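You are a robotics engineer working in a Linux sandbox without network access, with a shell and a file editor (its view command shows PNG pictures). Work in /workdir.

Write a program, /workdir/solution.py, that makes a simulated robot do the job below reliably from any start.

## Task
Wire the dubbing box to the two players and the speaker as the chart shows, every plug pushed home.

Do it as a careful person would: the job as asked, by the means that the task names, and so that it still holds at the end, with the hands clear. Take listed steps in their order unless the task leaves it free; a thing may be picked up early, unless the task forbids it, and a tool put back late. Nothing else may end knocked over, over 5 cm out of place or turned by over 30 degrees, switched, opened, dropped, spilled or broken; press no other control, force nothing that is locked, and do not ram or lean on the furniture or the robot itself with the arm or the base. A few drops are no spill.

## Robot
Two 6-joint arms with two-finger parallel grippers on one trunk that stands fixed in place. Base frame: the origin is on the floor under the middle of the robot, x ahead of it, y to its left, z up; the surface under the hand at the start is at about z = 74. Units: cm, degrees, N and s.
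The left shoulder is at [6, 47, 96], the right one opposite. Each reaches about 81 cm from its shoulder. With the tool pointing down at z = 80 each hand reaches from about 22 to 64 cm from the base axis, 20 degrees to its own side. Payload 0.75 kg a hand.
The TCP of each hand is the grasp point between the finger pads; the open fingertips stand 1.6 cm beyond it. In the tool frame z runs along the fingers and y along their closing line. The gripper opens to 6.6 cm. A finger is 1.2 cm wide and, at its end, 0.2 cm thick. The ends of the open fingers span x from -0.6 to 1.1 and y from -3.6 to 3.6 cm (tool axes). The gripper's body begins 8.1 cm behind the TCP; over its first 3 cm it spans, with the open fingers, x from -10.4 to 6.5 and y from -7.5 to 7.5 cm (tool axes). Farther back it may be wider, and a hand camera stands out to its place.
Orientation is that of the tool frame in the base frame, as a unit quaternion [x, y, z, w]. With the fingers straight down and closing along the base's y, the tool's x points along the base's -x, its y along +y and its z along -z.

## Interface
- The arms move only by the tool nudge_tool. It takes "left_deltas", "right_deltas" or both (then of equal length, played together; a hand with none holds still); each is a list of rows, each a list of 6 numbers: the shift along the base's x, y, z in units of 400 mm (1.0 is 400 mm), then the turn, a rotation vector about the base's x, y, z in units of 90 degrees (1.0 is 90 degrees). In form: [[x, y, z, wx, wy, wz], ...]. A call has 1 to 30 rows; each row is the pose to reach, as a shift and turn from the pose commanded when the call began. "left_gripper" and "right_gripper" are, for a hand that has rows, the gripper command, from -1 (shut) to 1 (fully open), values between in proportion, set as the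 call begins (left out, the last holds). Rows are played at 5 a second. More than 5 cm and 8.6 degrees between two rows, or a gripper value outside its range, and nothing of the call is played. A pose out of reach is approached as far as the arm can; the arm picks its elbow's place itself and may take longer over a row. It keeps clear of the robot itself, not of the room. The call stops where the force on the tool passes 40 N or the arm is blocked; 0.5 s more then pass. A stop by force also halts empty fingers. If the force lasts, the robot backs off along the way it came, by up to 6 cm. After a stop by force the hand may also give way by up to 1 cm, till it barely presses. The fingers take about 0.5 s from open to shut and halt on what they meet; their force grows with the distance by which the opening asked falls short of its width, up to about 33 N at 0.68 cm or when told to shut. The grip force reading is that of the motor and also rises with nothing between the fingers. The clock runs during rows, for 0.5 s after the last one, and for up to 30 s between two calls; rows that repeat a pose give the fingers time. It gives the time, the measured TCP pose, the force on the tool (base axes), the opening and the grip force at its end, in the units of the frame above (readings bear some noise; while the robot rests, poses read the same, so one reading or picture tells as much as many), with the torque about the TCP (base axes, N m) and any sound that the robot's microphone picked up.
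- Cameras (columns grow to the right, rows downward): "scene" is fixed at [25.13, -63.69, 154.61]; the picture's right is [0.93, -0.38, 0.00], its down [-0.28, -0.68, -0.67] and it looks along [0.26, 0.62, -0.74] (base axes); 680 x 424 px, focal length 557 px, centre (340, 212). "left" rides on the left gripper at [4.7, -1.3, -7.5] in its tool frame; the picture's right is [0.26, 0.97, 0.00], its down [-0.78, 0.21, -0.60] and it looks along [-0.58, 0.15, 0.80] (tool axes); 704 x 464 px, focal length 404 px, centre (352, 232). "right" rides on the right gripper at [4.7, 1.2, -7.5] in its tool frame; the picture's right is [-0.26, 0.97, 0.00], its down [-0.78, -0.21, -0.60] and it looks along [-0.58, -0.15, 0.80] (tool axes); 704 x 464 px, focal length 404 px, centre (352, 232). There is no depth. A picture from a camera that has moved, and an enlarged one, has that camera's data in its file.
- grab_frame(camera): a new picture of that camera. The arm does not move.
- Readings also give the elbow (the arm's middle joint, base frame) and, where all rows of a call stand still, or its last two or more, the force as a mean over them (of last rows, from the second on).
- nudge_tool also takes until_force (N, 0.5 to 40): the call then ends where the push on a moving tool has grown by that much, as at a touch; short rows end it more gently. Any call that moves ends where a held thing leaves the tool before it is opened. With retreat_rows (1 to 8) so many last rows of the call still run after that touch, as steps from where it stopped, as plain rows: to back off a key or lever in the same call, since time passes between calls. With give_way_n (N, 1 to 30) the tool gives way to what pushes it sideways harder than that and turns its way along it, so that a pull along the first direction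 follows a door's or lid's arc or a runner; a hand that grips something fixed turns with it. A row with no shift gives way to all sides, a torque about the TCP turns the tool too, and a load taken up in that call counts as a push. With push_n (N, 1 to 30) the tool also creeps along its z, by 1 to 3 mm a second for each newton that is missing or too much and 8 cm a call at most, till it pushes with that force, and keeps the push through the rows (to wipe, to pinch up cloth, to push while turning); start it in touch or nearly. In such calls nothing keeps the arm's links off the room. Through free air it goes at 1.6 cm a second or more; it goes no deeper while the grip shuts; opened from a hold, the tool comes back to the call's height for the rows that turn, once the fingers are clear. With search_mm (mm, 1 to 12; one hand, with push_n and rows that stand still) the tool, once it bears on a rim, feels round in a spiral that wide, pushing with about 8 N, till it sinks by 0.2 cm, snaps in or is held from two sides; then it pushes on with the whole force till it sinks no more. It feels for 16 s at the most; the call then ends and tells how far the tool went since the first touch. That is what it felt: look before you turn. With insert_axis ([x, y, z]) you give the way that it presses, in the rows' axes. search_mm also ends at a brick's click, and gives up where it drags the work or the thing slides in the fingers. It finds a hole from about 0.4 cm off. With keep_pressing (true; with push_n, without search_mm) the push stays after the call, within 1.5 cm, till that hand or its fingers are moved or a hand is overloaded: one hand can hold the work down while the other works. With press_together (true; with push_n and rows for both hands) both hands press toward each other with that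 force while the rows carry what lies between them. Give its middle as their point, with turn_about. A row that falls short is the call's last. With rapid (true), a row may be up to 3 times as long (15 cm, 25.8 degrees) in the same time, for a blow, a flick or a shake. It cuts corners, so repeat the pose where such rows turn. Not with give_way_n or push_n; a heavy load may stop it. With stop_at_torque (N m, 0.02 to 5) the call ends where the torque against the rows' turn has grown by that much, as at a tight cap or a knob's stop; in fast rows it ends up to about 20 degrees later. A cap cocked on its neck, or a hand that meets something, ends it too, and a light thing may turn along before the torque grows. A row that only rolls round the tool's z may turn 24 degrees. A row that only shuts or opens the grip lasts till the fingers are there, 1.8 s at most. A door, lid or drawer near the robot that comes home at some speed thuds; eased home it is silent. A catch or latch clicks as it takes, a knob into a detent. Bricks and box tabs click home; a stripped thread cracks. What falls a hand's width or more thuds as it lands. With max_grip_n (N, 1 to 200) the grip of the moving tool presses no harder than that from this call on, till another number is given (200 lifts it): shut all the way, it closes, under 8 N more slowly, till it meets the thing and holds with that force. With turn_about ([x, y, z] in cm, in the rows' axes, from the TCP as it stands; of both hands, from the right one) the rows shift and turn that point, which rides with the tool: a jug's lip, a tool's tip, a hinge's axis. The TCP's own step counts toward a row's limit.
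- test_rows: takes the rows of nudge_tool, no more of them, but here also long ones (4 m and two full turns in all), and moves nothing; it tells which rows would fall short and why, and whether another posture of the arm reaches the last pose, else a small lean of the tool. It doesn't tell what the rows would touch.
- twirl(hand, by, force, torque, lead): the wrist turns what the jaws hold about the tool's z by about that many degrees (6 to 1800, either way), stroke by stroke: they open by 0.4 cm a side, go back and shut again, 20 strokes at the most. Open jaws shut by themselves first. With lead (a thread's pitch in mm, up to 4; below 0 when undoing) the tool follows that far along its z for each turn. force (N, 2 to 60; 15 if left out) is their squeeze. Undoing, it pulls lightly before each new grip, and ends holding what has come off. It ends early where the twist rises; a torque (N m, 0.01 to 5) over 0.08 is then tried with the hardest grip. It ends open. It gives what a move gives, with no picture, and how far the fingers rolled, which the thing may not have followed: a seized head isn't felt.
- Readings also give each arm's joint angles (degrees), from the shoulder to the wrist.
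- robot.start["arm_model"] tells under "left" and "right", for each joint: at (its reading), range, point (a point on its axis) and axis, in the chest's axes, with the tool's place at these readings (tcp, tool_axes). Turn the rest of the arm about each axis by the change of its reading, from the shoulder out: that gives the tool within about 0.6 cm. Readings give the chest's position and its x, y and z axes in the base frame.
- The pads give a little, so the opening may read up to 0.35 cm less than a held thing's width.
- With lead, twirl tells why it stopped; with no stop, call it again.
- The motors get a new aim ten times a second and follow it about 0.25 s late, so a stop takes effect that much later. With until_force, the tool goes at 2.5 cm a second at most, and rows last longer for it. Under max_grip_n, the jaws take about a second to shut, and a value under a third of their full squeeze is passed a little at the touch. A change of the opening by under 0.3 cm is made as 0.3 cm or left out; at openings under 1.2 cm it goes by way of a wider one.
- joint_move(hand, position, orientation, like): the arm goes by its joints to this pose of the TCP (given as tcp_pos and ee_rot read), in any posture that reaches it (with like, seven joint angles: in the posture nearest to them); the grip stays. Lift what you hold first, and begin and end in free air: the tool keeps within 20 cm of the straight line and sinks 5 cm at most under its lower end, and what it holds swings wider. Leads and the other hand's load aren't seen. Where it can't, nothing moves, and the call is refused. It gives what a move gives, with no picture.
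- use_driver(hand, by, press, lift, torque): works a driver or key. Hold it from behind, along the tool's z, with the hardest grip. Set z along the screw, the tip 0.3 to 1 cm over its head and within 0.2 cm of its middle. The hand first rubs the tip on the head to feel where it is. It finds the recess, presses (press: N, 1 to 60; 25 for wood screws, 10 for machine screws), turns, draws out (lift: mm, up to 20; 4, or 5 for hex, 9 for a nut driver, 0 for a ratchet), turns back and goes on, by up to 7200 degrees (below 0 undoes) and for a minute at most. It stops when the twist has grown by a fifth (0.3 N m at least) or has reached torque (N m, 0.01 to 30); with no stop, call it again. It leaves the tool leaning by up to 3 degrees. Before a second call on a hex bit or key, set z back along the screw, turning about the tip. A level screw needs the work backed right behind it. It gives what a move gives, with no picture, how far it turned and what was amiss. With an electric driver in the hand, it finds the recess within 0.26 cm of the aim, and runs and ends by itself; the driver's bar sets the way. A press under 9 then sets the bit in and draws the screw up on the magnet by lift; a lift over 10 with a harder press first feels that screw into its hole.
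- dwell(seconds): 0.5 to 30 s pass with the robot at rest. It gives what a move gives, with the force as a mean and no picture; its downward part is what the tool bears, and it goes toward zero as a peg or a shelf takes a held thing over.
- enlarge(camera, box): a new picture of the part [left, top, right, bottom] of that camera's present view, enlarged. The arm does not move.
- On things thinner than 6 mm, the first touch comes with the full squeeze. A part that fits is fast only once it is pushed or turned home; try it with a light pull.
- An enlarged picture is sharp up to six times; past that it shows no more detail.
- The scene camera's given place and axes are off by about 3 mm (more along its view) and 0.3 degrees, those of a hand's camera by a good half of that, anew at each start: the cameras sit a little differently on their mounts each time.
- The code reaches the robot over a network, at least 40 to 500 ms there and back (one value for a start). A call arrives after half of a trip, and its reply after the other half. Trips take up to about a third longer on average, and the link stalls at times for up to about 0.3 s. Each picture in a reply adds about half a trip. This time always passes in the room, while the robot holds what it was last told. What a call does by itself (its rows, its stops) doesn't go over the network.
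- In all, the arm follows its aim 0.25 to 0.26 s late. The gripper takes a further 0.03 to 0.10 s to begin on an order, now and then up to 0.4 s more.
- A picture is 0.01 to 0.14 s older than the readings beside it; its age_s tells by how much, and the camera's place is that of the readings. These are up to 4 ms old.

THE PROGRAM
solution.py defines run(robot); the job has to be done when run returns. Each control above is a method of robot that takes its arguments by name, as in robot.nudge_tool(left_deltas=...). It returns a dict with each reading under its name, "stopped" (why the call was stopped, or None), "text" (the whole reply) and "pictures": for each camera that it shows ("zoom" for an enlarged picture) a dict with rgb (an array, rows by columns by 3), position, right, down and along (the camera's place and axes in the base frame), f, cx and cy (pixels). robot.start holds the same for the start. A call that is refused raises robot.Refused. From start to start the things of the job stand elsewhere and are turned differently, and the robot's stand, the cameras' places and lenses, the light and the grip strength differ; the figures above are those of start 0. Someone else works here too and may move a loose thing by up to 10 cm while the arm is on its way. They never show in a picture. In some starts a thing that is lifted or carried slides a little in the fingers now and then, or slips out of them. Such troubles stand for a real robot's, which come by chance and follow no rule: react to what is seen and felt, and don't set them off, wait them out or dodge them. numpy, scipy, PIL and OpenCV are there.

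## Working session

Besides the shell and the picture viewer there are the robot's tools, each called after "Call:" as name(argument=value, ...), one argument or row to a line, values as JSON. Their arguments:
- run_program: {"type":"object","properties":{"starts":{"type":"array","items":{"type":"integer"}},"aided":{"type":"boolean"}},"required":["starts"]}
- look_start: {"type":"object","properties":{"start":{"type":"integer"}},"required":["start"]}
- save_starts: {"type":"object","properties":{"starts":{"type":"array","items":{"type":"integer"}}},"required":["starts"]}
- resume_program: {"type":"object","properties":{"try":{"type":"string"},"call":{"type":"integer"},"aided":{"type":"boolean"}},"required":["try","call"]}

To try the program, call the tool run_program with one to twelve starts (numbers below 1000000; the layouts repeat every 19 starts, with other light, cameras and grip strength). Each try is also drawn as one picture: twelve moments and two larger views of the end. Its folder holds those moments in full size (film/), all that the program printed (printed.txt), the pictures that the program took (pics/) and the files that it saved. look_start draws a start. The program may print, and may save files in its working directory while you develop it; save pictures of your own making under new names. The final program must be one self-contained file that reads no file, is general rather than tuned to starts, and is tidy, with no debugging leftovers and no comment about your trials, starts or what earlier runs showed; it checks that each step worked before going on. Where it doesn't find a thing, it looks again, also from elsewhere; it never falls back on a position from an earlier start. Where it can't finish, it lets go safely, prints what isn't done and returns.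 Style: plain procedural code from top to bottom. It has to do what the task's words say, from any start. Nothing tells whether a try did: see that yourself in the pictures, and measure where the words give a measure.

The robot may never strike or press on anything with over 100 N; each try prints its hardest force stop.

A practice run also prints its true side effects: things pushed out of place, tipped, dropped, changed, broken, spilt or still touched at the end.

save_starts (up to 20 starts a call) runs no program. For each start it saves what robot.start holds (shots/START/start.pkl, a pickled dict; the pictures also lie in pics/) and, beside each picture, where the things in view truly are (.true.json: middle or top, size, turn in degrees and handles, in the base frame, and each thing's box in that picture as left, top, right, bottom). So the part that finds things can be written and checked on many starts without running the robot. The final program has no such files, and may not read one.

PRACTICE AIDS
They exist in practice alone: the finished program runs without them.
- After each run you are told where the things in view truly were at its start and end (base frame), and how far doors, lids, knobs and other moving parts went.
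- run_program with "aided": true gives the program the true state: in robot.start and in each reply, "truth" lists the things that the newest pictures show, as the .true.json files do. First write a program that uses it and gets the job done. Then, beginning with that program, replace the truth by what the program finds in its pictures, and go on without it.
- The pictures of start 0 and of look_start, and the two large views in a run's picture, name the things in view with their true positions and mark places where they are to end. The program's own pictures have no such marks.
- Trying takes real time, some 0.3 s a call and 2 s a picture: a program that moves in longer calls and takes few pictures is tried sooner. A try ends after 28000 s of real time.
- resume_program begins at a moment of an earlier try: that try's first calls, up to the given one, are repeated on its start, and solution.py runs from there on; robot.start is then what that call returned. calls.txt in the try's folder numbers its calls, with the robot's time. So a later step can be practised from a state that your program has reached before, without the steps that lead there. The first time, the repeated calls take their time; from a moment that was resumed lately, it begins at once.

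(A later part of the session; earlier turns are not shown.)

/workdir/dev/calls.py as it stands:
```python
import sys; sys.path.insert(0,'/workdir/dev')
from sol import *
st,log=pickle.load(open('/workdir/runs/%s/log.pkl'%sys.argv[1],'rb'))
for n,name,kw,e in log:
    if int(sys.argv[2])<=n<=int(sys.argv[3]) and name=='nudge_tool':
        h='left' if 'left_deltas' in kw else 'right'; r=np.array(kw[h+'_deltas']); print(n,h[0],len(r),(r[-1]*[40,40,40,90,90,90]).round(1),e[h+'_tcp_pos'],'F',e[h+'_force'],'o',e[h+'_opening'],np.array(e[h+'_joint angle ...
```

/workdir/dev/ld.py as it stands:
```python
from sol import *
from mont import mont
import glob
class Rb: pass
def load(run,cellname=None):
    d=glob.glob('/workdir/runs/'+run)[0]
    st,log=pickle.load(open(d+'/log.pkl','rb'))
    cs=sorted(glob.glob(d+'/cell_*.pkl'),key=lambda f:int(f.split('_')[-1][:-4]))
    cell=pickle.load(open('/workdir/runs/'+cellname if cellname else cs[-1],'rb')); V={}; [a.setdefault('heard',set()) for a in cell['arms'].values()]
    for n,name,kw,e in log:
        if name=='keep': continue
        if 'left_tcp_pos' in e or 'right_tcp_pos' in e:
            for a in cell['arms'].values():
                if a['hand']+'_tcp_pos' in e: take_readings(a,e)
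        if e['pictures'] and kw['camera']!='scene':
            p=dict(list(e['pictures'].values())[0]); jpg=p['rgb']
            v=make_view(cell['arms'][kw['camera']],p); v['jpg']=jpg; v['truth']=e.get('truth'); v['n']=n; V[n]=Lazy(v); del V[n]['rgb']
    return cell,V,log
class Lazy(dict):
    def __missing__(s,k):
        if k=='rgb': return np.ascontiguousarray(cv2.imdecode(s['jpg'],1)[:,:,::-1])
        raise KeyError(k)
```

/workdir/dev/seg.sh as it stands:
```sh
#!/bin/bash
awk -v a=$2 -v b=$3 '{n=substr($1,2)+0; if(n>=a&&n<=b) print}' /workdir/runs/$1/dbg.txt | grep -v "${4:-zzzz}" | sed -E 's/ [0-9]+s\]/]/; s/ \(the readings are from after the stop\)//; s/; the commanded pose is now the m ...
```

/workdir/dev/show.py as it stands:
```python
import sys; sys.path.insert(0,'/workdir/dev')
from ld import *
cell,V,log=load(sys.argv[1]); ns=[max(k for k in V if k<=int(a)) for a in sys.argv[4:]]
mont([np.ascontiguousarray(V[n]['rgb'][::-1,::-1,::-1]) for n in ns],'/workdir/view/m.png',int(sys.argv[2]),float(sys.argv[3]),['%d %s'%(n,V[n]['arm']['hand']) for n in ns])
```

View /workdir/runs/031_start234/film.png

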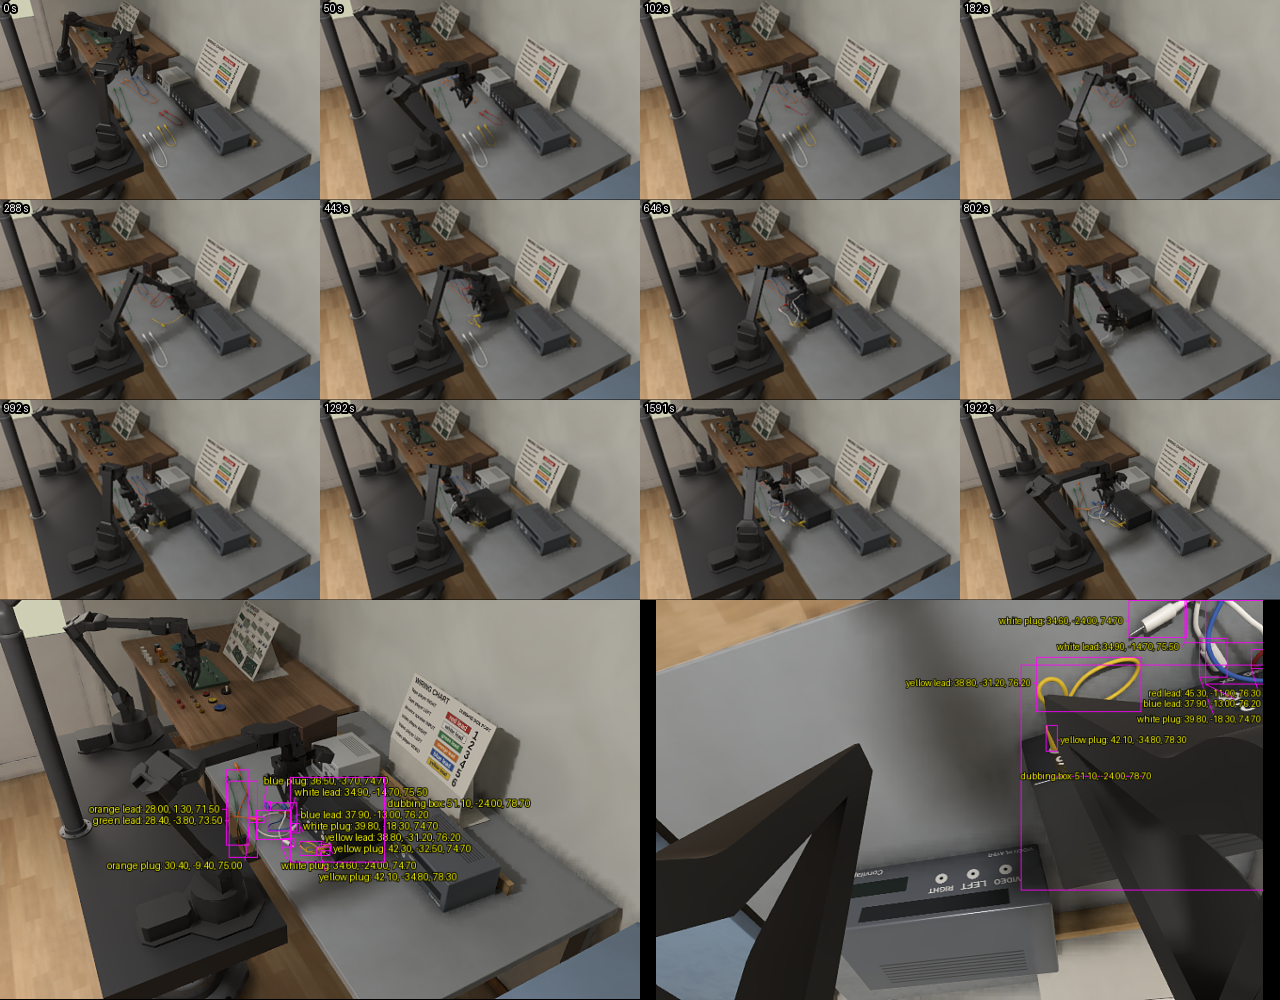

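```bash
cd /workdir; W=200 dev/seg.sh 031_start234 190 252 "hover\|enter\|push "; python3 dev/calls.py 031_start234 218 230 | cut -c1-200
```

```text
[191]    !! right ['heard: snap'] [59.14 -32.93 79.56]
[193]   HOME right yellow 8 1 True [1.43 -0.07 -0.04]
[197]  found yellow 1 [([43.5, -32.7, 74.8] -78, 0.86)] 
[199]   close 0.0 [([43.51, -32.63, 74.89] -77, 0.92)] 
[199]  PLAN yellow right direct video VIDEO [25. 0. 0.] 2.0
[199]   clutter [0.16 0.06 0.27 0.04]
[201]   pick refit [-0. -0.02 -0.05] h 0.47 pitch -0.01 0.88 0.88
[203]   down [-0.05 0.03 -0.08] 0.1 [-5.6 -3.2 5.1]
[206]   held [-0.53 -0.11 1.32] lean 18.21 skew -0.01 match 1.0 open 1.25
[206]   stray [0. 0. 0.34 0. 0. 0.03]
[208]   held [-0.52 -0.11 1.31] lean 18.48 skew -0.01 match 1.0 open 1.25
[208]   stray [0. 0.01 0.34 0. 0. 0.03]
[208]   CAUGHT
[213]  found yellow 1 [([49.2, -32.2, 79.] 9, 0.98), ([42., -32.5, 74.7] -89, 0.95), ([54.9, -32.1, 75.1] -174, 0.63)] 
[215]   close 0.0 [([49.07, -32.12, 79.22] 8, 0.98)] 
[215]  PLAN yellow right direct video VIDEO [25. 0. 0.] 1.67
[215]   clutter [0. 0. 0. 0.]
[217]   pick refit [-0.01 0.02 0.14] h 4.99 pitch 0.03 1.0 1.0
[220]   down [0.28 -0.07 0.17] -0.28 [0.3 0.4 4.1]
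[223]   held [-0.49 -0.08 1.11] lean 32.25 skew -0.01 match 0.8 open 1.16
[223]   stray [0. 0. 0.43 0. 0. 0.55]
[225]   held [-1.3 -0.08 1.63] lean 29.71 skew -0.02 match 0.6 open 1.16
[225]   lay at [42.09 -26. 90. 0.] cost 1.84
[225]   carry [46. -32. 92.] [42. -36. 86.] [42. -28. 79.]
[226]    !! right ['stopped in row 5 (right hand): the held thing left the tool'] [46.78 -32.46 92.23]
[227]  LOST
[231]  found yellow 1 [([45.3, -30.1, 79.] 0, 0.97), ([41.9, -32.5, 74.7] -91, 0.78), ([48.8, -30.3, 75.3] -6, 0.76)] 
[233]   close 0.0 [([45.29, -30.18, 79.06] 0, 0.9), ([41.91, -32.48, 74.78] -90, 0.72)] 
[233]  PLAN yellow right direct video VIDEO [25. 0. 0.] 2.16
[233]   clutter [0. 0. 0. 0.]
[235]   pick refit [-0.02 0.03 0.28] h 4.96 pitch 0.04 1.0 0.85
[237]   down [0.03 0.01 0.01] -0.03 [1.2 1.3 3.]
[240]   held [-0.21 -0.05 1.21] lean 34.96 skew 0.01 match 0.84 open 1.16
[240]   stray [0. 0. 0. 0. 0. 0.56]
[242]   held [-0.2 -0.05 1.4] lean 43.56 skew -0.0 match 0.56 open 1.16
[242]   lay at [42.09 -22. 90. 0.] cost 2.02
[242]   carry [43. -30. 87.] [42. -32. 86.] [42. -23. 79.]
[243]    !! right ['stopped in row 5 (right hand): the held thing left the tool'] [43.14 -30.32 88.08]
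[244]  LOST
[248]  found yellow 1 [([42.3, -27.9, 78.9] -7, 0.97), ([40.8, -32.5, 74.7] -81, 0.9), ([46.1, -28.4, 75.2] -16, 0.75)] 
[250]   close 0.0 [([46.16, -28.57, 78.38] -9, 0.62), ([40.5, -32.99, 74.35] -44, 0.62)] 
[250]  PLAN yellow right direct video VIDEO [25. 0. 0.] 4.95
[250]   clutter [0.11 0.23 0.02 0.35]
[251]    !! right ['stopped in row 5 (right hand): FORCE at 50 N'] [42.22 -27.58 84.53]
218 r 3 [-0.1 -0.  -2.5  0.  -4.3  0.8] [48.59, -33.22, 81.47] F [2.0, -0.3, 4.0] o 2.3 [ 20  21   0 118 -18  17  27]
219 r 3 [ 0.3  0.5  1.3  0.7 -1.6  0.3] [48.5, -32.87, 81.73] F [7.7, 1.2, -3.8] o 2.3 [ 21  20   0 118 -19  17  29]
220 r 6 [-0.3 -0.4 -2.6 -0.5  1.5 -0.3] [48.36, -32.92, 79.95] F [0.3, 0.4, 4.1] o 2.3 [ 21  23   0 118 -22  14  32]
221 r 2 [0. 0. 0. 0. 0. 0.] [48.36, -32.85, 79.93] F [3.2, 1.3, 5.9] o 1.14 [ 21  23   0 118 -22  14  32]
222 r 6 [-0.8  0.2  4.6  0.5 -1.2  0.7] [46.96, -32.87, 82.58] F [14.3, 6.2, -19.1] o 1.16 [ 21  18   0 120 -16  19  26]
224 r 7 [0.1 0.1 3.8 0.1 0.1 0.1] [46.49, -33.03, 85.39] F [4.2, 1.2, -20.1] o 1.16 [ 22  14   0 118 -12  26  22]
226 r 29 [-4.7  4.5 -8.3  4.3 -3.3 81.2] [46.9, -32.95, 92.11] F [0.1, -0.3, 0.6] o 0.0 [ 21   6   0 113  -7  38  13]
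227 r 2 [0. 0. 0. 0. 0. 0.] [46.9, -32.95, 92.11] F [-0.7, 0.0, -0.1] o 0.0 [ 21   6   0 113  -7  38  13]
228 r 2 [0. 0. 0. 0. 0. 0.] [46.91, -32.98, 92.11] F [3.2, -0.4, 0.0] o 2.3 [ 21   6   0 113  -7  38  14]
229 r 6 [-1.   0.1  4.5  0.3 -0.9  0.4] [45.8, -33.17, 95.71] F [-0.2, -0.2, -6.1] o 2.3 [ 21   2   0 112  -7  44  13]
230 r 8 [ -3.    2.   -3.7  -2.6  37.2 -12.3] [42.63, -30.79, 93.05] F [-9.4, -3.3, -1.2] o 6.6 [22 19  0 90  5 82 20]
```

```bash
cd /workdir; python3 dev/calls.py 031_start234 190 216 | cut -c1-160; python3 dev/show.py 031_start234 3 0.6 197 199 201 206 208 213
```

```text
190 r 3 [ 0.5 -0.2  0.3  0.2 -0.3 -0.1] [59.08, -33.58, 79.45] F [-23.7, -3.7, 2.5] o 1.14 [16 39  0 86 -8 35 21]
191 r 3 [ 0.2 -0.  -0.   0.3  0.3  0.1] [59.24, -33.61, 79.42] F [-22.3, -3.2, 3.7] o 1.14 [16 39  0 86 -8 35 21]
192 r 3 [ 0.1  0.1 -0.   0.  -0.1  0.1] [59.32, -33.61, 79.43] F [-24.1, -3.6, 4.0] o 1.14 [16 39  0 86 -7 36 21]
193 r 2 [-1.3  0.9 -0.4 -0.   2.   0.7] [59.3, -33.62, 79.44] F [-3.2, -0.1, -1.1] o 1.14 [16 39  0 86 -7 36 20]
194 r 2 [0. 0. 0. 0. 0. 0.] [59.35, -33.6, 79.47] F [3.3, 1.7, -1.6] o 2.34 [16 39  0 86 -7 36 20]
195 r 6 [-1.1  0.2  4.4  0.5 -0.4  0.3] [58.7, -33.59, 83.52] F [10.4, 3.2, -4.6] o 2.34 [16 34  0 87 -6 39 19]
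196 r 8 [-16.9   2.7   9.6  -1.1  32.8   0.2] [42.24, -30.59, 94.05] F [9.9, 3.4, -1.0] o 6.55 [22 18  0 90  5 83 21]
198 r 13 [  1.6  -1.8 -14.2  -9.6  -7.8 -78.3] [43.51, -32.14, 80.59] F [1.5, 0.2, 4.0] o 5.05 [ 22  26   0 106   0  50 100]
200 r 6 [ -0.    0.9  -2.  -22.4  -5.8   1.2] [43.15, -31.77, 78.24] F [-6.0, -5.0, 2.3] o 3.05 [ 33  33   0 102 -26  57 127]
202 r 3 [-0.  -1.1 -1.3 -0.5  0.3 -1. ] [43.26, -32.33, 77.09] F [0.1, -0.5, 2.4] o 2.26 [ 32  35   0 102 -27  56 128]
203 r 6 [ 0.4  0.2 -1.2  0.4 -0.6  0. ] [43.37, -32.3, 75.82] F [-5.6, -3.2, 5.1] o 2.26 [ 32  36   0 102 -28  54 129]
204 r 2 [0. 0. 0. 0. 0. 0.] [43.64, -32.38, 75.81] F [-2.6, -2.8, 4.4] o 1.26 [ 32  37   0 102 -28  54 130]
205 r 6 [ 0.3  1.3  4.9  0.8 -1.7  0.2] [43.48, -31.59, 79.6] F [-0.2, -0.8, -5.1] o 1.25 [ 33  32   0 101 -26  59 128]
207 r 7 [-0.  -0.   4.   0.1 -0.1 -0.2] [43.69, -31.46, 83.53] F [1.4, 0.9, -5.7] o 1.25 [ 33  27   0 100 -25  64 125]
209 r 10 [-0.4 -1.6 -8.7 -1.3  1.8 -0.5] [42.72, -31.91, 76.76] F [-20.9, -4.6, 18.3] o 1.18 [ 34  35   0 103 -28  56 131]
210 r 2 [0. 0. 0. 0. 0. 0.] [42.63, -31.84, 76.74] F [0.4, 0.4, -0.2] o 2.27 [ 34  35   0 103 -27  56 131]
211 r 6 [-0.7  2.5  5.5  0.8 -1.3 -0.3] [42.49, -30.77, 80.5] F [-1.0, -1.7, -5.8] o 2.27 [ 35  31   0 101 -25  62 129]
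212 r 18 [-3.1 -0.7 12.7 25.1 29.2 77.2] [39.49, -30.77, 93.24] F [-1.3, 1.6, -5.7] o 6.6 [22 15  0 96  7 82 21]
214 r 6 [  8.6  -1.6  -9.2  -0.3 -12.8   9.8] [47.96, -32.29, 84.92] F [-6.4, -1.4, 1.4] o 5.0 [19 27  0 94  1 60  9]
216 r 7 [  0.1  -0.6  -1.3   2.8 -21.4  -1.6] [48.27, -32.89, 82.97] F [8.1, 2.5, -3.3] o 3.0 [ 20  20   0 113  -9  27  19]
```

View /workdir/view/m.png

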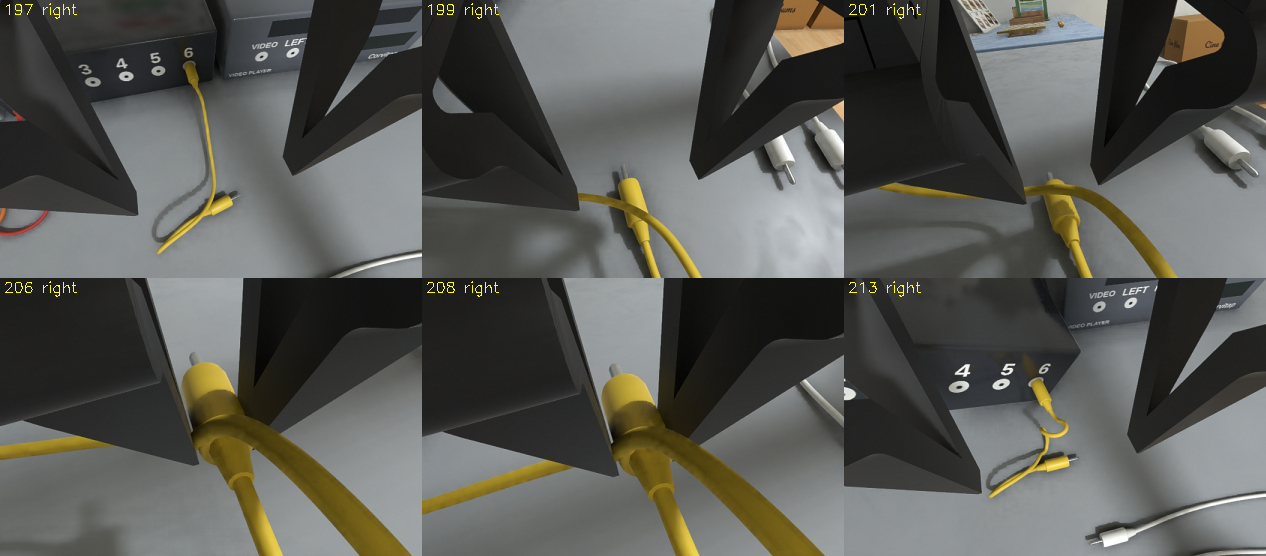

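```bash
cd /workdir; grep -n "survey" runs/031_start234/dbg.txt | cut -c1-250; W=150 dev/seg.sh 031_start234 48 193 "push \|found\|close\|clutter\|stray\|carry\|refit\|down\|PLAN" | grep -v "hover \[-[01]\.[4-9]\|hover \[-1" | head -70
```

```text
1:[28 50s] survey True table 74.37 [3 2 3 3 4 5 5 5 3 2 1 1] [56.28 15.46 12.22 60.66 -2.7 0.42 60.89 -22.93 0.62 60.23 -47.19 -3.25] 1.0
[48]   held [-0.07 -0.04 1.35] lean 22.96 skew 0.01 match 0.96 open 1.16
[53]   held [-0.05 -0.04 1.32] lean 23.11 skew 0.02 match 1.0 open 1.16
[54]   collar port 1 [-0.1 -0. 0.05] 1.0 roll 5.0 cost 0.6 [38. 61. 54. -15. 44. 49.]
[59]     hover [-0.35 -0.09 -0.07]
[64]     hover [-0.33 -0.14 0.02]
[65]     enter 0 [0.1 -0.07 0.02] [-12.78 -6.96 2.2]
[66]     enter 1 [0.43 -0. 0.05] [-2.91 -0.97 2.8]
[67]     enter 3 [0.68 0.01 0.05] [-6.82 -1.63 2.7]
[71]    !! right ['heard: snap'] [59.16 -13.04 79.55]
[74]   HOME right red 3 0 True [1.45 0.11 0.01]
[87]   held [-0.22 -0.05 1.34] lean 24.91 skew 0.01 match 0.92 open 1.16
[92]   held [-0.17 -0.03 1.26] lean 25.73 skew 0.01 match 0.92 open 1.16
[93]   collar tape RIGHT [-0.1 -0.01 0.04] 0.87 roll 25.0 cost 0.86 [40. 64. 53. 2. 29. 44.]
[98]     hover [-0.29 -0.04 -0.05]
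[99]     enter 0 [-0.09 0.05 -0.12] [-13.17 -8.9 4.7]
[100]     enter 1 [-0.08 0.09 -0.17] [-22.7 -13.53 7.4]
[101]     enter 3 [-0.06 0.1 -0.22] [-13.05 -6.2 5.9]
[102]     enter 6 [-0.05 0.11 -0.23] [-22.28 -11.04 7.5]
[106]   held [-0.18 -0.04 1.23] lean 23.94 skew -0.0 match 0.92 open 1.16
[107]   collar tape RIGHT [-0.1 -0.02 0.05] 1.0 roll 25.0 cost 1.02 [40. 64. 54. 2. 27. 45.]
[112]     hover [-0.3 -0.09 0.06]
[113]     enter 0 [0.05 -0.06 0.04] [-13.16 -7.8 2.]
[114]     enter 1 [0.37 -0.04 -0.05] [-17.08 -10.98 3.6]
[115]     enter 3 [0.54 -0.04 -0.04] [-13.45 -6.6 4.9]
[116]     enter 6 [0.72 -0.02 -0.04] [-18.87 -10.06 3.8]
[124]   HOME right red 2 1 False [1.34 0.02 -0.]
[128]   inspect tape RIGHT False empty [] gap 0.13 match 1.0 rim 1.0 [0.02 -0.06 -0.2] [1. 0.03 0.07]
[130]   above 0.13 1.0 0.99 15.0 0.32
[134]   sleeve r [0.12 0.05 0.05] 0.59 0.13
[138]    !! right ['heard: snap'] [57.06 -5.17 78.62]
[141]   pressed True 0.59
[154]   held [-0.19 -0.04 1.32] lean 24.55 skew -0.0 match 0.92 open 1.14
[159]   held [-0.18 -0.04 1.31] lean 24.46 skew 0.01 match 0.92 open 1.14
[160]   collar port 6 [-0.16 0.04 0.08] 1.0 roll 0.0 cost 0.32 [19. 47. 85. -18. 25. 33.]
[165]     hover [-0.39 -0.07 -0.07]
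[171]     enter 0 [-0.04 -0.1 -0.06] [-10.13 -2.99 1.6]
[172]     enter 1 [-0.04 -0.13 -0.15] [-16.73 -3.02 4.7]
[173]     enter 3 [-0.01 -0.06 -0.18] [-21.76 -4.96 6.4]
[174]     enter 6 [0.01 -0.04 -0.32] [-25.05 -4.73 7.4]
[178]   held [-0.18 -0.05 1.29] lean 21.47 skew 0.0 match 0.92 open 1.14
[179]   collar port 6 [-0.2 0.07 0.09] 1.0 roll 0.0 cost 0.36 [19. 46. 86. -18. 26. 34.]
[184]     hover [-0.35 -0.07 0.06]
[185]     enter 0 [0.03 0. 0.16] [-9.62 -1.6 1.5]
[186]     enter 1 [0.36 -0.03 0.] [-12.23 -2.27 3.]
[187]     enter 3 [0.67 -0.05 -0.01] [-14.04 -3.65 2.9]
[191]    !! right ['heard: snap'] [59.14 -32.93 79.56]
[193]   HOME right yellow 8 1 True [1.43 -0.07 -0.04]
```

```bash
cd /workdir; cat dev/ent.py; python3 dev/ent.py 027 | tail -30
```

```text
import re,glob,sys,numpy as np
num=lambda s:[float(x) for x in re.findall(r'-?\d+\.?\d*',s)]
tot=0;bad=0
for f in sorted(glob.glob('/workdir/runs/%s*/dbg.txt'%sys.argv[1])):
    at=[]
    for l in open(f):
        if 'PLAN' in l: hand=l.split()[4][0]
        m=re.search(r'^\[(\d+).*collar (\w+ \w+)',l)
        if m: at.append({'n':m[1],'k':m[2],'e':[],'h':None,'hand':hand})
        m=re.search(r'hover (\[.*?\])',l)
        if m: at[-1]['h']=num(m[1])
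        m=re.search(r'enter \d+ (\[.*?\])',l)
        if m: at[-1]['e'].append(num(m[1]))
        if 'HOME' in l: at[-1]['ok']=1
    for a in at:
        if a['e']:
            tot+=1
            if 'ok' not in a:
                bad+=1
                if len(sys.argv)>2: print(f[23:26],a['n'],a['hand'],a['k'][:7],'h',a['h'],'d',[e[0] for e in a['e']],'end',a['e'][-1][1:])
print(tot,bad)
163 21
```

```bash
cd /workdir; cat > dev/ent2.py <<'E'
import re,glob,sys,numpy as np,pickle
np.set_printoptions(precision=2,suppress=True,linewidth=200)
num=lambda s:[float(x) for x in re.findall(r'-?\d+\.?\d*',s)]
def load(runs):
    A=[]
    for f in sorted(sum([glob.glob('/workdir/runs/%s*/dbg.txt'%r) for r in runs],[])):
        for l in open(f):
            if 'PLAN' in l: hand=l.split()[4][0]; col=l.split()[3]; k=0
            m=re.search(r'held (\[.*?\]) lean (\S+) skew (\S+) match (\S+)',l)
            if m: held=num(m[1])+[float(m[2]),float(m[3]),float(m[4])]
            m=re.search(r'^\[(\d+).*collar (\w+ \w+) (\[.*?\]) (\S+) roll (\S+) cost \S+ (\[.*\])',l)
            if m: A.append({'run':f.split('/')[-2].replace('start',''),'n':int(m[1]),'k':m[2],'e':[],'H':[],'hand':hand,'col':col,'att':k,'ok':0,'roll':float(m[5]),'q':num(m[6]),'seen':float(m[4]),'held':held}); k+=1
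            m=re.search(r'hover (\[.*?\])',l)
            if m: A[-1]['H'].append(num(m[1]))
            m=re.search(r'enter \d+ (\[.*?\])',l)
            if m: A[-1]['e'].append(num(m[1]))
            if 'HOME' in l: A[-1]['ok']=1
    return [a for a in A if a['e']]
AIMS=np.array([(0.02, 0.07), (0.03, 0.13), (0.0, 0.04), (0.09, 0.17), (-0.07, 0.1), (0.02, -0.07), (0.02, 0.25)])
if __name__=='__main__':
    A=load(sys.argv[1:]); print(len(A),sum(1-a['ok'] for a in A))
    for a in A:
        s=1 if a['hand']=='l' else -1
        a['h']=np.array(a['H'][-1][1:])*[s,1]; a['err']=a['h']-AIMS[a['att']]
    h=np.array([a['h'] for a in A]); ok=np.array([a['ok'] for a in A])
    ye=np.array([-1,-.1,-.05,0,.05,.1,.15,1]); ze=np.array([-1,-.1,-.05,0,.05,.1,.15,.2,1])
    print('rows z, cols outward',ye)
    for j in range(len(ze)-2,-1,-1):
        print('%5.2f'%ze[j],' '.join('%3d/%-3d'%((1-ok[m]).sum(),m.sum()) for i in range(len(ye)-1) for m in [(h[:,0]>=ye[i])&(h[:,0]<ye[i+1])&(h[:,1]>=ze[j])&(h[:,1]<ze[j+1])]))
    for run in sorted({a['run'] for a in A}):
        B=[a for a in A if a['run']==run and a['hand']=='r']
        if len(B)>7:
            e=np.array([a['err'] for a in B]); i=np.array([a['e'][-1][1:] for a in B if a['ok']])*[-1,1]
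            print(run,len(B),sum(1-a['ok'] for a in B),'err',e.mean(0),e.std(0),'in',i.mean(0),i.std(0))
E
python3 dev/ent2.py 024 027 029 031
```

```text
461 107
rows z, cols outward [-1.   -0.1  -0.05  0.    0.05  0.1   0.15  1.  ]
 0.20   0/0     0/1     0/0     0/1     0/1     0/0     0/0  
 0.15   0/0     1/3     0/0     1/5     0/2     1/3     0/0  
 0.10   0/1     0/1     0/9     3/10    0/6     0/1     0/0  
 0.05   0/1     1/17    1/18    3/20    2/21    0/5     0/0  
 0.00   0/3     4/10    7/34   10/41    0/19    0/10    0/2  
-0.05   2/4     7/19    8/31    7/32    6/23    0/5     0/0  
-0.10   2/3     6/11   10/27    3/20    8/12    2/5     0/0  
-1.00   0/0     1/2     2/4     9/14    0/4     0/0     0/0  
024_190 16 7 err [-0.04 -0.12] [0.05 0.07] in [-0.01 -0.  ] [0.03 0.05]
024_191 9 0 err [-0.06 -0.09] [0.06 0.06] in [-0.05 -0.02] [0.03 0.03]
024_192 23 12 err [-0.01 -0.14] [0.07 0.06] in [-0.07 -0.04] [0.04 0.04]
024_194 16 6 err [-0.04 -0.12] [0.05 0.08] in [-0.01 -0.03] [0.02 0.05]
024_195 11 2 err [-0.03 -0.09] [0.05 0.07] in [-0.02 -0.03] [0.02 0.06]
024_196 22 11 err [-0.05 -0.15] [0.06 0.08] in [-0.03 -0.05] [0.03 0.08]
024_198 16 6 err [-0.03 -0.13] [0.05 0.07] in [-0.05  0.01] [0.03 0.05]
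024_199 13 2 err [-0.04 -0.12] [0.05 0.07] in [ 0.01 -0.06] [0.02 0.11]
024_200 15 4 err [-0.   -0.14] [0.05 0.06] in [-0.02 -0.05] [0.02 0.05]
024_201 17 8 err [-0.01 -0.12] [0.06 0.1 ] in [ 0.   -0.06] [0.04 0.05]
024_203 12 1 err [-0.04 -0.11] [0.05 0.07] in [-0.04 -0.07] [0.03 0.09]
024_208 13 4 err [-0.02 -0.1 ] [0.05 0.07] in [-0.02 -0.03] [0.02 0.04]
027_211 10 0 err [-0.   -0.05] [0.07 0.06] in [-0.03 -0.06] [0.02 0.03]
027_212 12 1 err [-0.02 -0.01] [0.05 0.05] in [-0.01 -0.  ] [0.03 0.03]
027_216 10 1 err [-0.01 -0.01] [0.07 0.05] in [ 0. -0.] [0.03 0.03]
027_217 17 6 err [-0.   -0.04] [0.04 0.03] in [-0.02  0.02] [0.04 0.08]
027_219 10 0 err [-0.02 -0.03] [0.05 0.03] in [-0.06 -0.01] [0.02 0.05]
027_220 9 0 err [-0.   -0.02] [0.04 0.03] in [-0.01 -0.07] [0.03 0.11]
027_221 11 2 err [ 0.02 -0.02] [0.05 0.07] in [ 0.   -0.02] [0.01 0.03]
027_223 13 2 err [ 0.01 -0.04] [0.05 0.07] in [-0.02 -0.02] [0.03 0.04]
027_224 10 1 err [-0.01 -0.05] [0.04 0.05] in [ 0.01 -0.02] [0.03 0.04]
027_225 14 4 err [ 0.01 -0.02] [0.07 0.06] in [-0.02 -0.01] [0.02 0.06]
027_226 10 0 err [-0.03 -0.04] [0.05 0.06] in [-0.06 -0.01] [0.03 0.05]
027_227 10 1 err [ 0.01 -0.03] [0.04 0.02] in [-0.04 -0.02] [0.03 0.03]
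031_230 10 0 err [-0.02 -0.06] [0.05 0.07] in [-0.06 -0.05] [0.04 0.07]
```

```bash
cd /workdir; python3 dev/ent2.py 027 028 029 031 | head -10; python3 - <<'E'
import sys; sys.path.insert(0,'dev')
from ent2 import *
A=load(['027','028','029','031'])
import collections
for k in sorted({(a['hand'],a['k']) for a in A}):
    B=[a for a in A if (a['hand'],a['k'])==k]; s=1 if k[0]=='l' else -1
    e=np.array([np.array(a['H'][-1][1:])*[s,1]-AIMS[a['att']] for a in B])
    print(k,len(B),sum(1-a['ok'] for a in B),e.mean(0),e.std(0))
for a in A:
    if not a['ok']: print(a['run'],a['n'],a['hand'],a['k'],a['col'][:3],a['att'],'roll',a['roll'],'h',a['H'][-1],'e0',a['e'][0],'end',a['e'][-1],'m',a['held'][-1],a['seen'])
E
```

```text
318 38
rows z, cols outward [-1.   -0.1  -0.05  0.    0.05  0.1   0.15  1.  ]
 0.20   0/0     0/1     0/0     0/1     0/1     0/0     0/0  
 0.15   0/0     1/3     0/0     1/5     0/3     1/3     0/0  
 0.10   0/1     0/2     1/14    2/12    2/11    1/2     0/0  
 0.05   0/2     1/10    1/24    2/19    3/21    0/9     0/1  
 0.00   0/2     1/6     1/23    8/39    1/24    0/10    0/2  
-0.05   0/0     0/5     3/17    3/17    3/12    0/6     0/0  
-0.10   0/0     1/1     1/7     0/2     0/0     0/0     0/0  
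-1.00   0/0     0/0     0/0     0/0     0/0     0/0     0/0  
('l', 'speaker INPUT') 31 3 [-0.02 -0.02] [0.06 0.06]
('l', 'tape LEFT') 9 1 [ 0.   -0.03] [0.06 0.04]
('l', 'tape RIGHT') 6 1 [ 0.01 -0.07] [0.07 0.04]
('r', 'port 1') 14 0 [-0.01 -0.04] [0.06 0.06]
('r', 'port 2') 17 4 [-0.02 -0.02] [0.05 0.06]
('r', 'port 3') 32 0 [-0.01 -0.04] [0.07 0.05]
('r', 'port 4') 41 6 [-0.   -0.05] [0.05 0.06]
('r', 'port 5') 38 3 [-0.01 -0.03] [0.06 0.05]
('r', 'port 6') 15 1 [ 0.01 -0.04] [0.05 0.06]
('r', 'tape LEFT') 10 5 [-0.02 -0.05] [0.04 0.04]
('r', 'tape RIGHT') 11 2 [ 0.01 -0.05] [0.07 0.05]
('r', 'video LEFT') 40 6 [ 0.01 -0.03] [0.06 0.05]
('r', 'video RIGHT') 39 4 [ 0.01 -0.02] [0.05 0.06]
('r', 'video VIDEO') 15 2 [-0.   -0.04] [0.04 0.06]
027_212 165 r video VIDEO yel 0 roll -15.0 h [-0.13, -0.01, 0.16] e0 [0.08, -0.05, -0.08] end [0.18, -0.03, -0.21] m 0.92 1.0
027_216 276 r port 2 whi 0 roll 20.0 h [-0.3, -0.0, 0.01] e0 [-0.2, 0.0, -0.33] end [-0.18, 0.41, 0.1] m 0.92 1.0
027_217 249 r tape LEFT whi 0 roll 10.0 h [-0.33, 0.02, 0.05] e0 [-0.11, 0.04, 0.04] end [0.21, 0.14, -0.09] m 0.84 1.0
027_217 263 r tape LEFT whi 1 roll 10.0 h [-0.4, -0.05, 0.05] e0 [-0.37, 0.06, 0.04] end [-0.06, 0.12, -0.17] m 0.92 1.0
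027_217 277 r tape LEFT whi 2 roll 10.0 h [-0.33, -0.01, 0.03] e0 [-0.29, 0.06, 0.03] end [0.1, 0.07, -0.04] m 1.0 0.57
027_217 292 r tape LEFT whi 3 roll 15.0 h [-0.24, -0.04, 0.12] e0 [-0.03, -0.05, 0.15] end [0.13, 0.07, -0.14] m 1.0 0.67
027_217 306 r tape LEFT whi 4 roll 15.0 h [-0.44, 0.09, 0.03] e0 [-0.44, 0.15, -0.1] end [-0.03, 0.16, -0.08] m 1.0 1.0
027_217 587 r video RIGHT ora 0 roll 20.0 h [-0.23, -0.07, -0.04] e0 [0.08, -0.08, -0.03] end [0.15, -0.01, -0.22] m 0.96 1.0
027_221 377 r video LEFT blu 0 roll 0.0 h [-0.29, -0.04, 0.03] e0 [0.1, -0.02, -0.03] end [0.14, -0.04, -0.21] m 0.76 1.0
027_221 391 r video LEFT blu 1 roll 0.0 h [-0.34, -0.04, 0.04] e0 [-0.2, 0.02, -0.01] end [-0.15, -0.01, -0.29] m 0.68 1.0
027_221 608 l speaker INPUT gre 0 roll 0.0 h [-0.41, 0.04, 0.02] e0 [0.02, 0.01, -0.02] end [0.09, 0.01, -0.05] m 1.0 0.78
027_223 102 r tape RIGHT red 0 roll 0.0 h [-0.28, -0.02, -0.02] e0 [-0.05, -0.13, -0.17] end [-0.05, -0.11, -0.37] m 0.96 1.0
027_223 434 r port 4 ora 0 roll -15.0 h [-0.36, -0.02, 0.07] e0 [-0.0, 0.02, -0.07] end [0.06, 0.04, -0.15] m 0.72 0.86
027_224 367 r video LEFT blu 0 roll -15.0 h [-0.4, -0.01, -0.04] e0 [-0.4, -0.0, -0.2] end [-0.37, -0.09, -0.39] m 0.68 0.99
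027_225 304 r port 2 whi 0 roll 0.0 h [-0.25, -0.11, 0.17] e0 [0.03, 0.05, 0.11] end [0.3, -0.01, -0.21] m 0.92 1.0
027_225 318 r port 2 whi 1 roll 0.0 h [-0.38, 0.04, 0.04] e0 [-0.36, 0.05, -0.0] end [0.35, 0.04, 0.04] m 1.0 1.0
027_225 333 r port 2 whi 2 roll 0.0 h [-0.59, 0.06, -0.07] e0 [-0.58, 0.09, -0.1] end [-0.58, 0.07, -0.02] m 1.0 0.44
027_225 550 r video LEFT blu 0 roll -15.0 h [-0.25, 0.0, 0.11] e0 [0.04, -0.05, -0.18] end [0.08, -0.09, -0.47] m 0.96 1.0
027_227 103 l tape RIGHT red 0 roll -20.0 h [-0.28, 0.07, 0.07] e0 [0.02, 0.04, -0.07] end [0.05, -0.13, -0.17] m 0.84 0.6
027_227 190 r video VIDEO yel 0 roll -5.0 h [-0.26, -0.01, 0.04] e0 [0.11, -0.01, -0.05] end [0.16, 0.02, -0.17] m 1.0 1.0
027_227 294 l tape LEFT whi 0 roll -10.0 h [-0.3, -0.0, 0.0] e0 [-0.08, -0.05, -0.0] end [-0.02, -0.11, -0.1] m 0.96 1.0
028_1921 193 r port 4 ora 0 roll 0.0 h [-0.09, 0.03, 0.1] e0 [0.05, 0.02, -0.04] end [0.11, 0.05, -0.09] m 1.0 1.0
028_1921 283 r video RIGHT ora 0 roll 5.0 h [-0.28, -0.05, 0.04] e0 [-0.03, -0.05, -0.15] end [0.38, 0.01, -0.19] m 1.0 1.0
028_1921 297 r video RIGHT ora 1 roll 5.0 h [-0.37, -0.14, 0.11] e0 [-0.26, -0.12, -0.05] end [-0.25, -0.04, -0.23] m 1.0 0.86
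028_1959 95 r port 5 blu 0 roll 0.0 h [-0.28, 0.04, -0.01] e0 [0.2, -0.02, -0.08] end [0.22, -0.02, -0.17] m 0.96 1.0
028_1978 91 r port 4 ora 0 roll 0.0 h [-0.24, 0.01, -0.03] e0 [0.09, 0.0, -0.06] end [0.11, 0.06, -0.17] m 0.92 1.0
028_1978 176 r video RIGHT ora 0 roll 25.0 h [-0.25, -0.08, 0.11] e0 [0.14, -0.07, -0.04] end [0.23, 0.05, -0.34] m 0.88 0.69
028_2035 400 l speaker INPUT gre 0 roll 0.0 h [-0.31, 0.06, 0.06] e0 [0.14, 0.09, -0.14] end [0.2, 0.01, -0.12] m 0.84 1.0
028_2073 261 r video LEFT blu 0 roll 20.0 h [-0.24, -0.08, 0.11] e0 [0.03, -0.06, -0.07] end [0.1, 0.04, -0.3] m 0.88 1.0
028_2092 184 r port 5 blu 0 roll -5.0 h [-0.25, 0.01, -0.05] e0 [0.08, 0.03, -0.12] end [0.13, 0.06, -0.18] m 1.0 0.86
028_2092 198 r port 5 blu 1 roll -5.0 h [-0.37, 0.06, 0.08] e0 [-0.01, -0.07, -0.04] end [0.1, 0.03, -0.21] m 1.0 1.0
028_2111 372 r port 4 ora 0 roll 0.0 h [-0.28, -0.06, -0.05] e0 [0.06, 0.01, -0.08] end [0.1, 0.06, -0.16] m 1.0 0.93
028_2111 386 r port 4 ora 1 roll 5.0 h [-0.38, -0.03, 0.04] e0 [-0.05, 0.07, 0.05] end [0.05, 0.08, -0.13] m 1.0 1.0
028_2111 400 r port 4 ora 2 roll 0.0 h [-0.32, 0.04, -0.1] e0 [-0.12, 0.05, -0.09] end [-0.11, 0.06, -0.17] m 1.0 0.6
029_2187 148 r video LEFT blu 0 roll 15.0 h [-0.17, -0.02, 0.09] e0 [-0.0, -0.19, -0.12] end [0.1, -0.07, -0.42] m 0.88 1.0
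029_2187 468 l speaker INPUT gre 0 roll 0.0 h [-0.34, -0.07, 0.17] e0 [0.04, 0.16, -0.23] end [0.06, 0.18, -0.4] m 0.92 1.0
031_234 93 r tape RIGHT red 0 roll 25.0 h [-0.29, -0.04, -0.05] e0 [-0.09, 0.05, -0.12] end [-0.05, 0.11, -0.23] m 0.92 0.87
031_234 160 r port 6 yel 0 roll 0.0 h [-0.41, -0.09, -0.03] e0 [-0.04, -0.1, -0.06] end [0.01, -0.04, -0.32] m 0.92 1.0
```

```bash
cd /workdir; grep -l "search_mm" runs/*/solution.py dev/*.py 2>/dev/null | tr '\n' ' '; echo
```

```text
runs/006_start1/solution.py 
```

```bash
cd /workdir; W=170 dev/seg.sh 031_start230 300 500 "hover\|enter\|push \|held\|stray\|clutter\|refit\|down\|collar\|way" | head -50; python3 dev/show.py 031_start230 1 1 300 >/dev/null 2>&1; python3 - <<'E'
import pickle
s,log=pickle.load(open('/workdir/runs/031_start230/log.pkl','rb'))
print([n for n,name,kw,e in log if name=='grab_frame' and 295<n<530])
E
```

```text
[300]    !! right ['stopped in row 3 (right hand): FORCE at 40 N'] [54.58 -1.06 79.06]
[300]    !! limp [-7.33 0.58 -1.55 -2.41 -1.81 0.1] [-12.3 -10.9 1.6] stopped in row 3 (right hand): FORCE at 40 N
[301]   HOME right white 1 0 True [1.29 0.08 -0.02]
[306]  found blue 1 [([47.1, 22.9, 74.3] 61, 1.0), ([43.5, 24.8, 74.2] 61, 1.0), ([45.9, 21.4, 74.4] -133, 0.62)] 
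[308]   close 0.6 [([43.46, 24.81, 74.39] 61, 0.97), ([47.11, 22.92, 74.3] 62, 0.8)] 
[308]  PLAN blue left for right port 5 [25. 0. 0.] 3.34
[315]   lay at [36.93 -10. -60. 0.] cost 2.47
[315]   carry [43. 24. 130.] [33. 3. 130.] [36. -9. 79.]
[316]    !! left ['heard: thud'] [37.53 9.31 129.28]
[326]  found blue 2 [([37., -10.1, 74.1] -63, 1.0), ([35.5, 5.1, 74.3] -24, 0.92)] 
[328]   close 0.0 [([36.92, -10.04, 74.35] -60, 1.0)] 
[328]  PLAN blue right direct port 5 [25. 0. 0.] 1.23
[335]   carry [37. -9. 130.] [36. -29. 130.] [50. -28. 80.]
[353]    !! right ['heard: snap'] [55.14 -28.81 78.82]
[355]   HOME right blue 7 0 True [1.44 0.02 -0.11]
[359]  found blue 1 [([33.8, -31.3, 74.2] -58, 1.0)] 
[361]   close 0.0 [([33.78, -31.15, 74.39] -58, 1.0)] 
[361]  PLAN blue right direct video LEFT [25. 0. 0.] 1.6
[370]   carry [37. -30. 106.] [36. -47. 100.] [50. -47. 81.]
[388]    !! right ['heard: snap'] [55.16 -47.21 78.97]
[390]   HOME right blue 10 0 True [1.44 -0.02 -0.13]
[395]  found orange 1 [([34.4, 29.1, 74.3] 87, 1.0), ([40.4, 27.6, 74.4] 107, 1.0), ([34.1, 27.3, 74.4] -106, 0.62)] 
[397]   close 0.0 [([34.43, 28.99, 74.49] 88, 1.0), ([40.42, 27.51, 74.44] 104, 0.89)] 
[397]  PLAN orange left for right port 4 [25. 0. 0.] 3.04
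[404]   lay at [36.93 -10. -60. 0.] cost 2.25
[404]   carry [37. 28. 130.] [33. 4. 130.] [36. -9. 79.]
[419]  found orange 3 [([37.1, -10., 74.4] -59, 1.0), ([41.1, 27.1, 74.4] 50, 1.0)] 
[422]   close 0.0 [([37.08, -9.98, 74.42] -57, 1.0)] 
[422]  PLAN orange right direct port 4 [25. 0. 0.] 1.16
[429]   carry [37. -9. 130.] [35. -25. 130.] [50. -24. 81.]
[447]    !! right ['heard: snap'] [54.88 -24.93 78.92]
[449]   HOME right orange 6 0 True [1.38 0.02 -0.02]
[464]  found orange 5 [([33.9, 5.5, 74.3] 68, 1.0)] 
[467]   close 0.0 [([33.98, 5.43, 74.35] 68, 1.0)] 
[467]  PLAN orange right direct video RIGHT [20. 0. 0.] 2.49
[474]   carry [37. 5. 113.] [35. -51. 115.] [50. -51. 81.]
[497]   HOME right orange 11 0 False [1.03 0.03 -0.22]
[306, 308, 310, 324, 326, 328, 330, 359, 361, 363, 395, 397, 399, 414, 416, 419, 422, 424, 453, 456, 459, 462, 464, 467, 469, 501, 503, 521, 523, 525, 527, 529]
```

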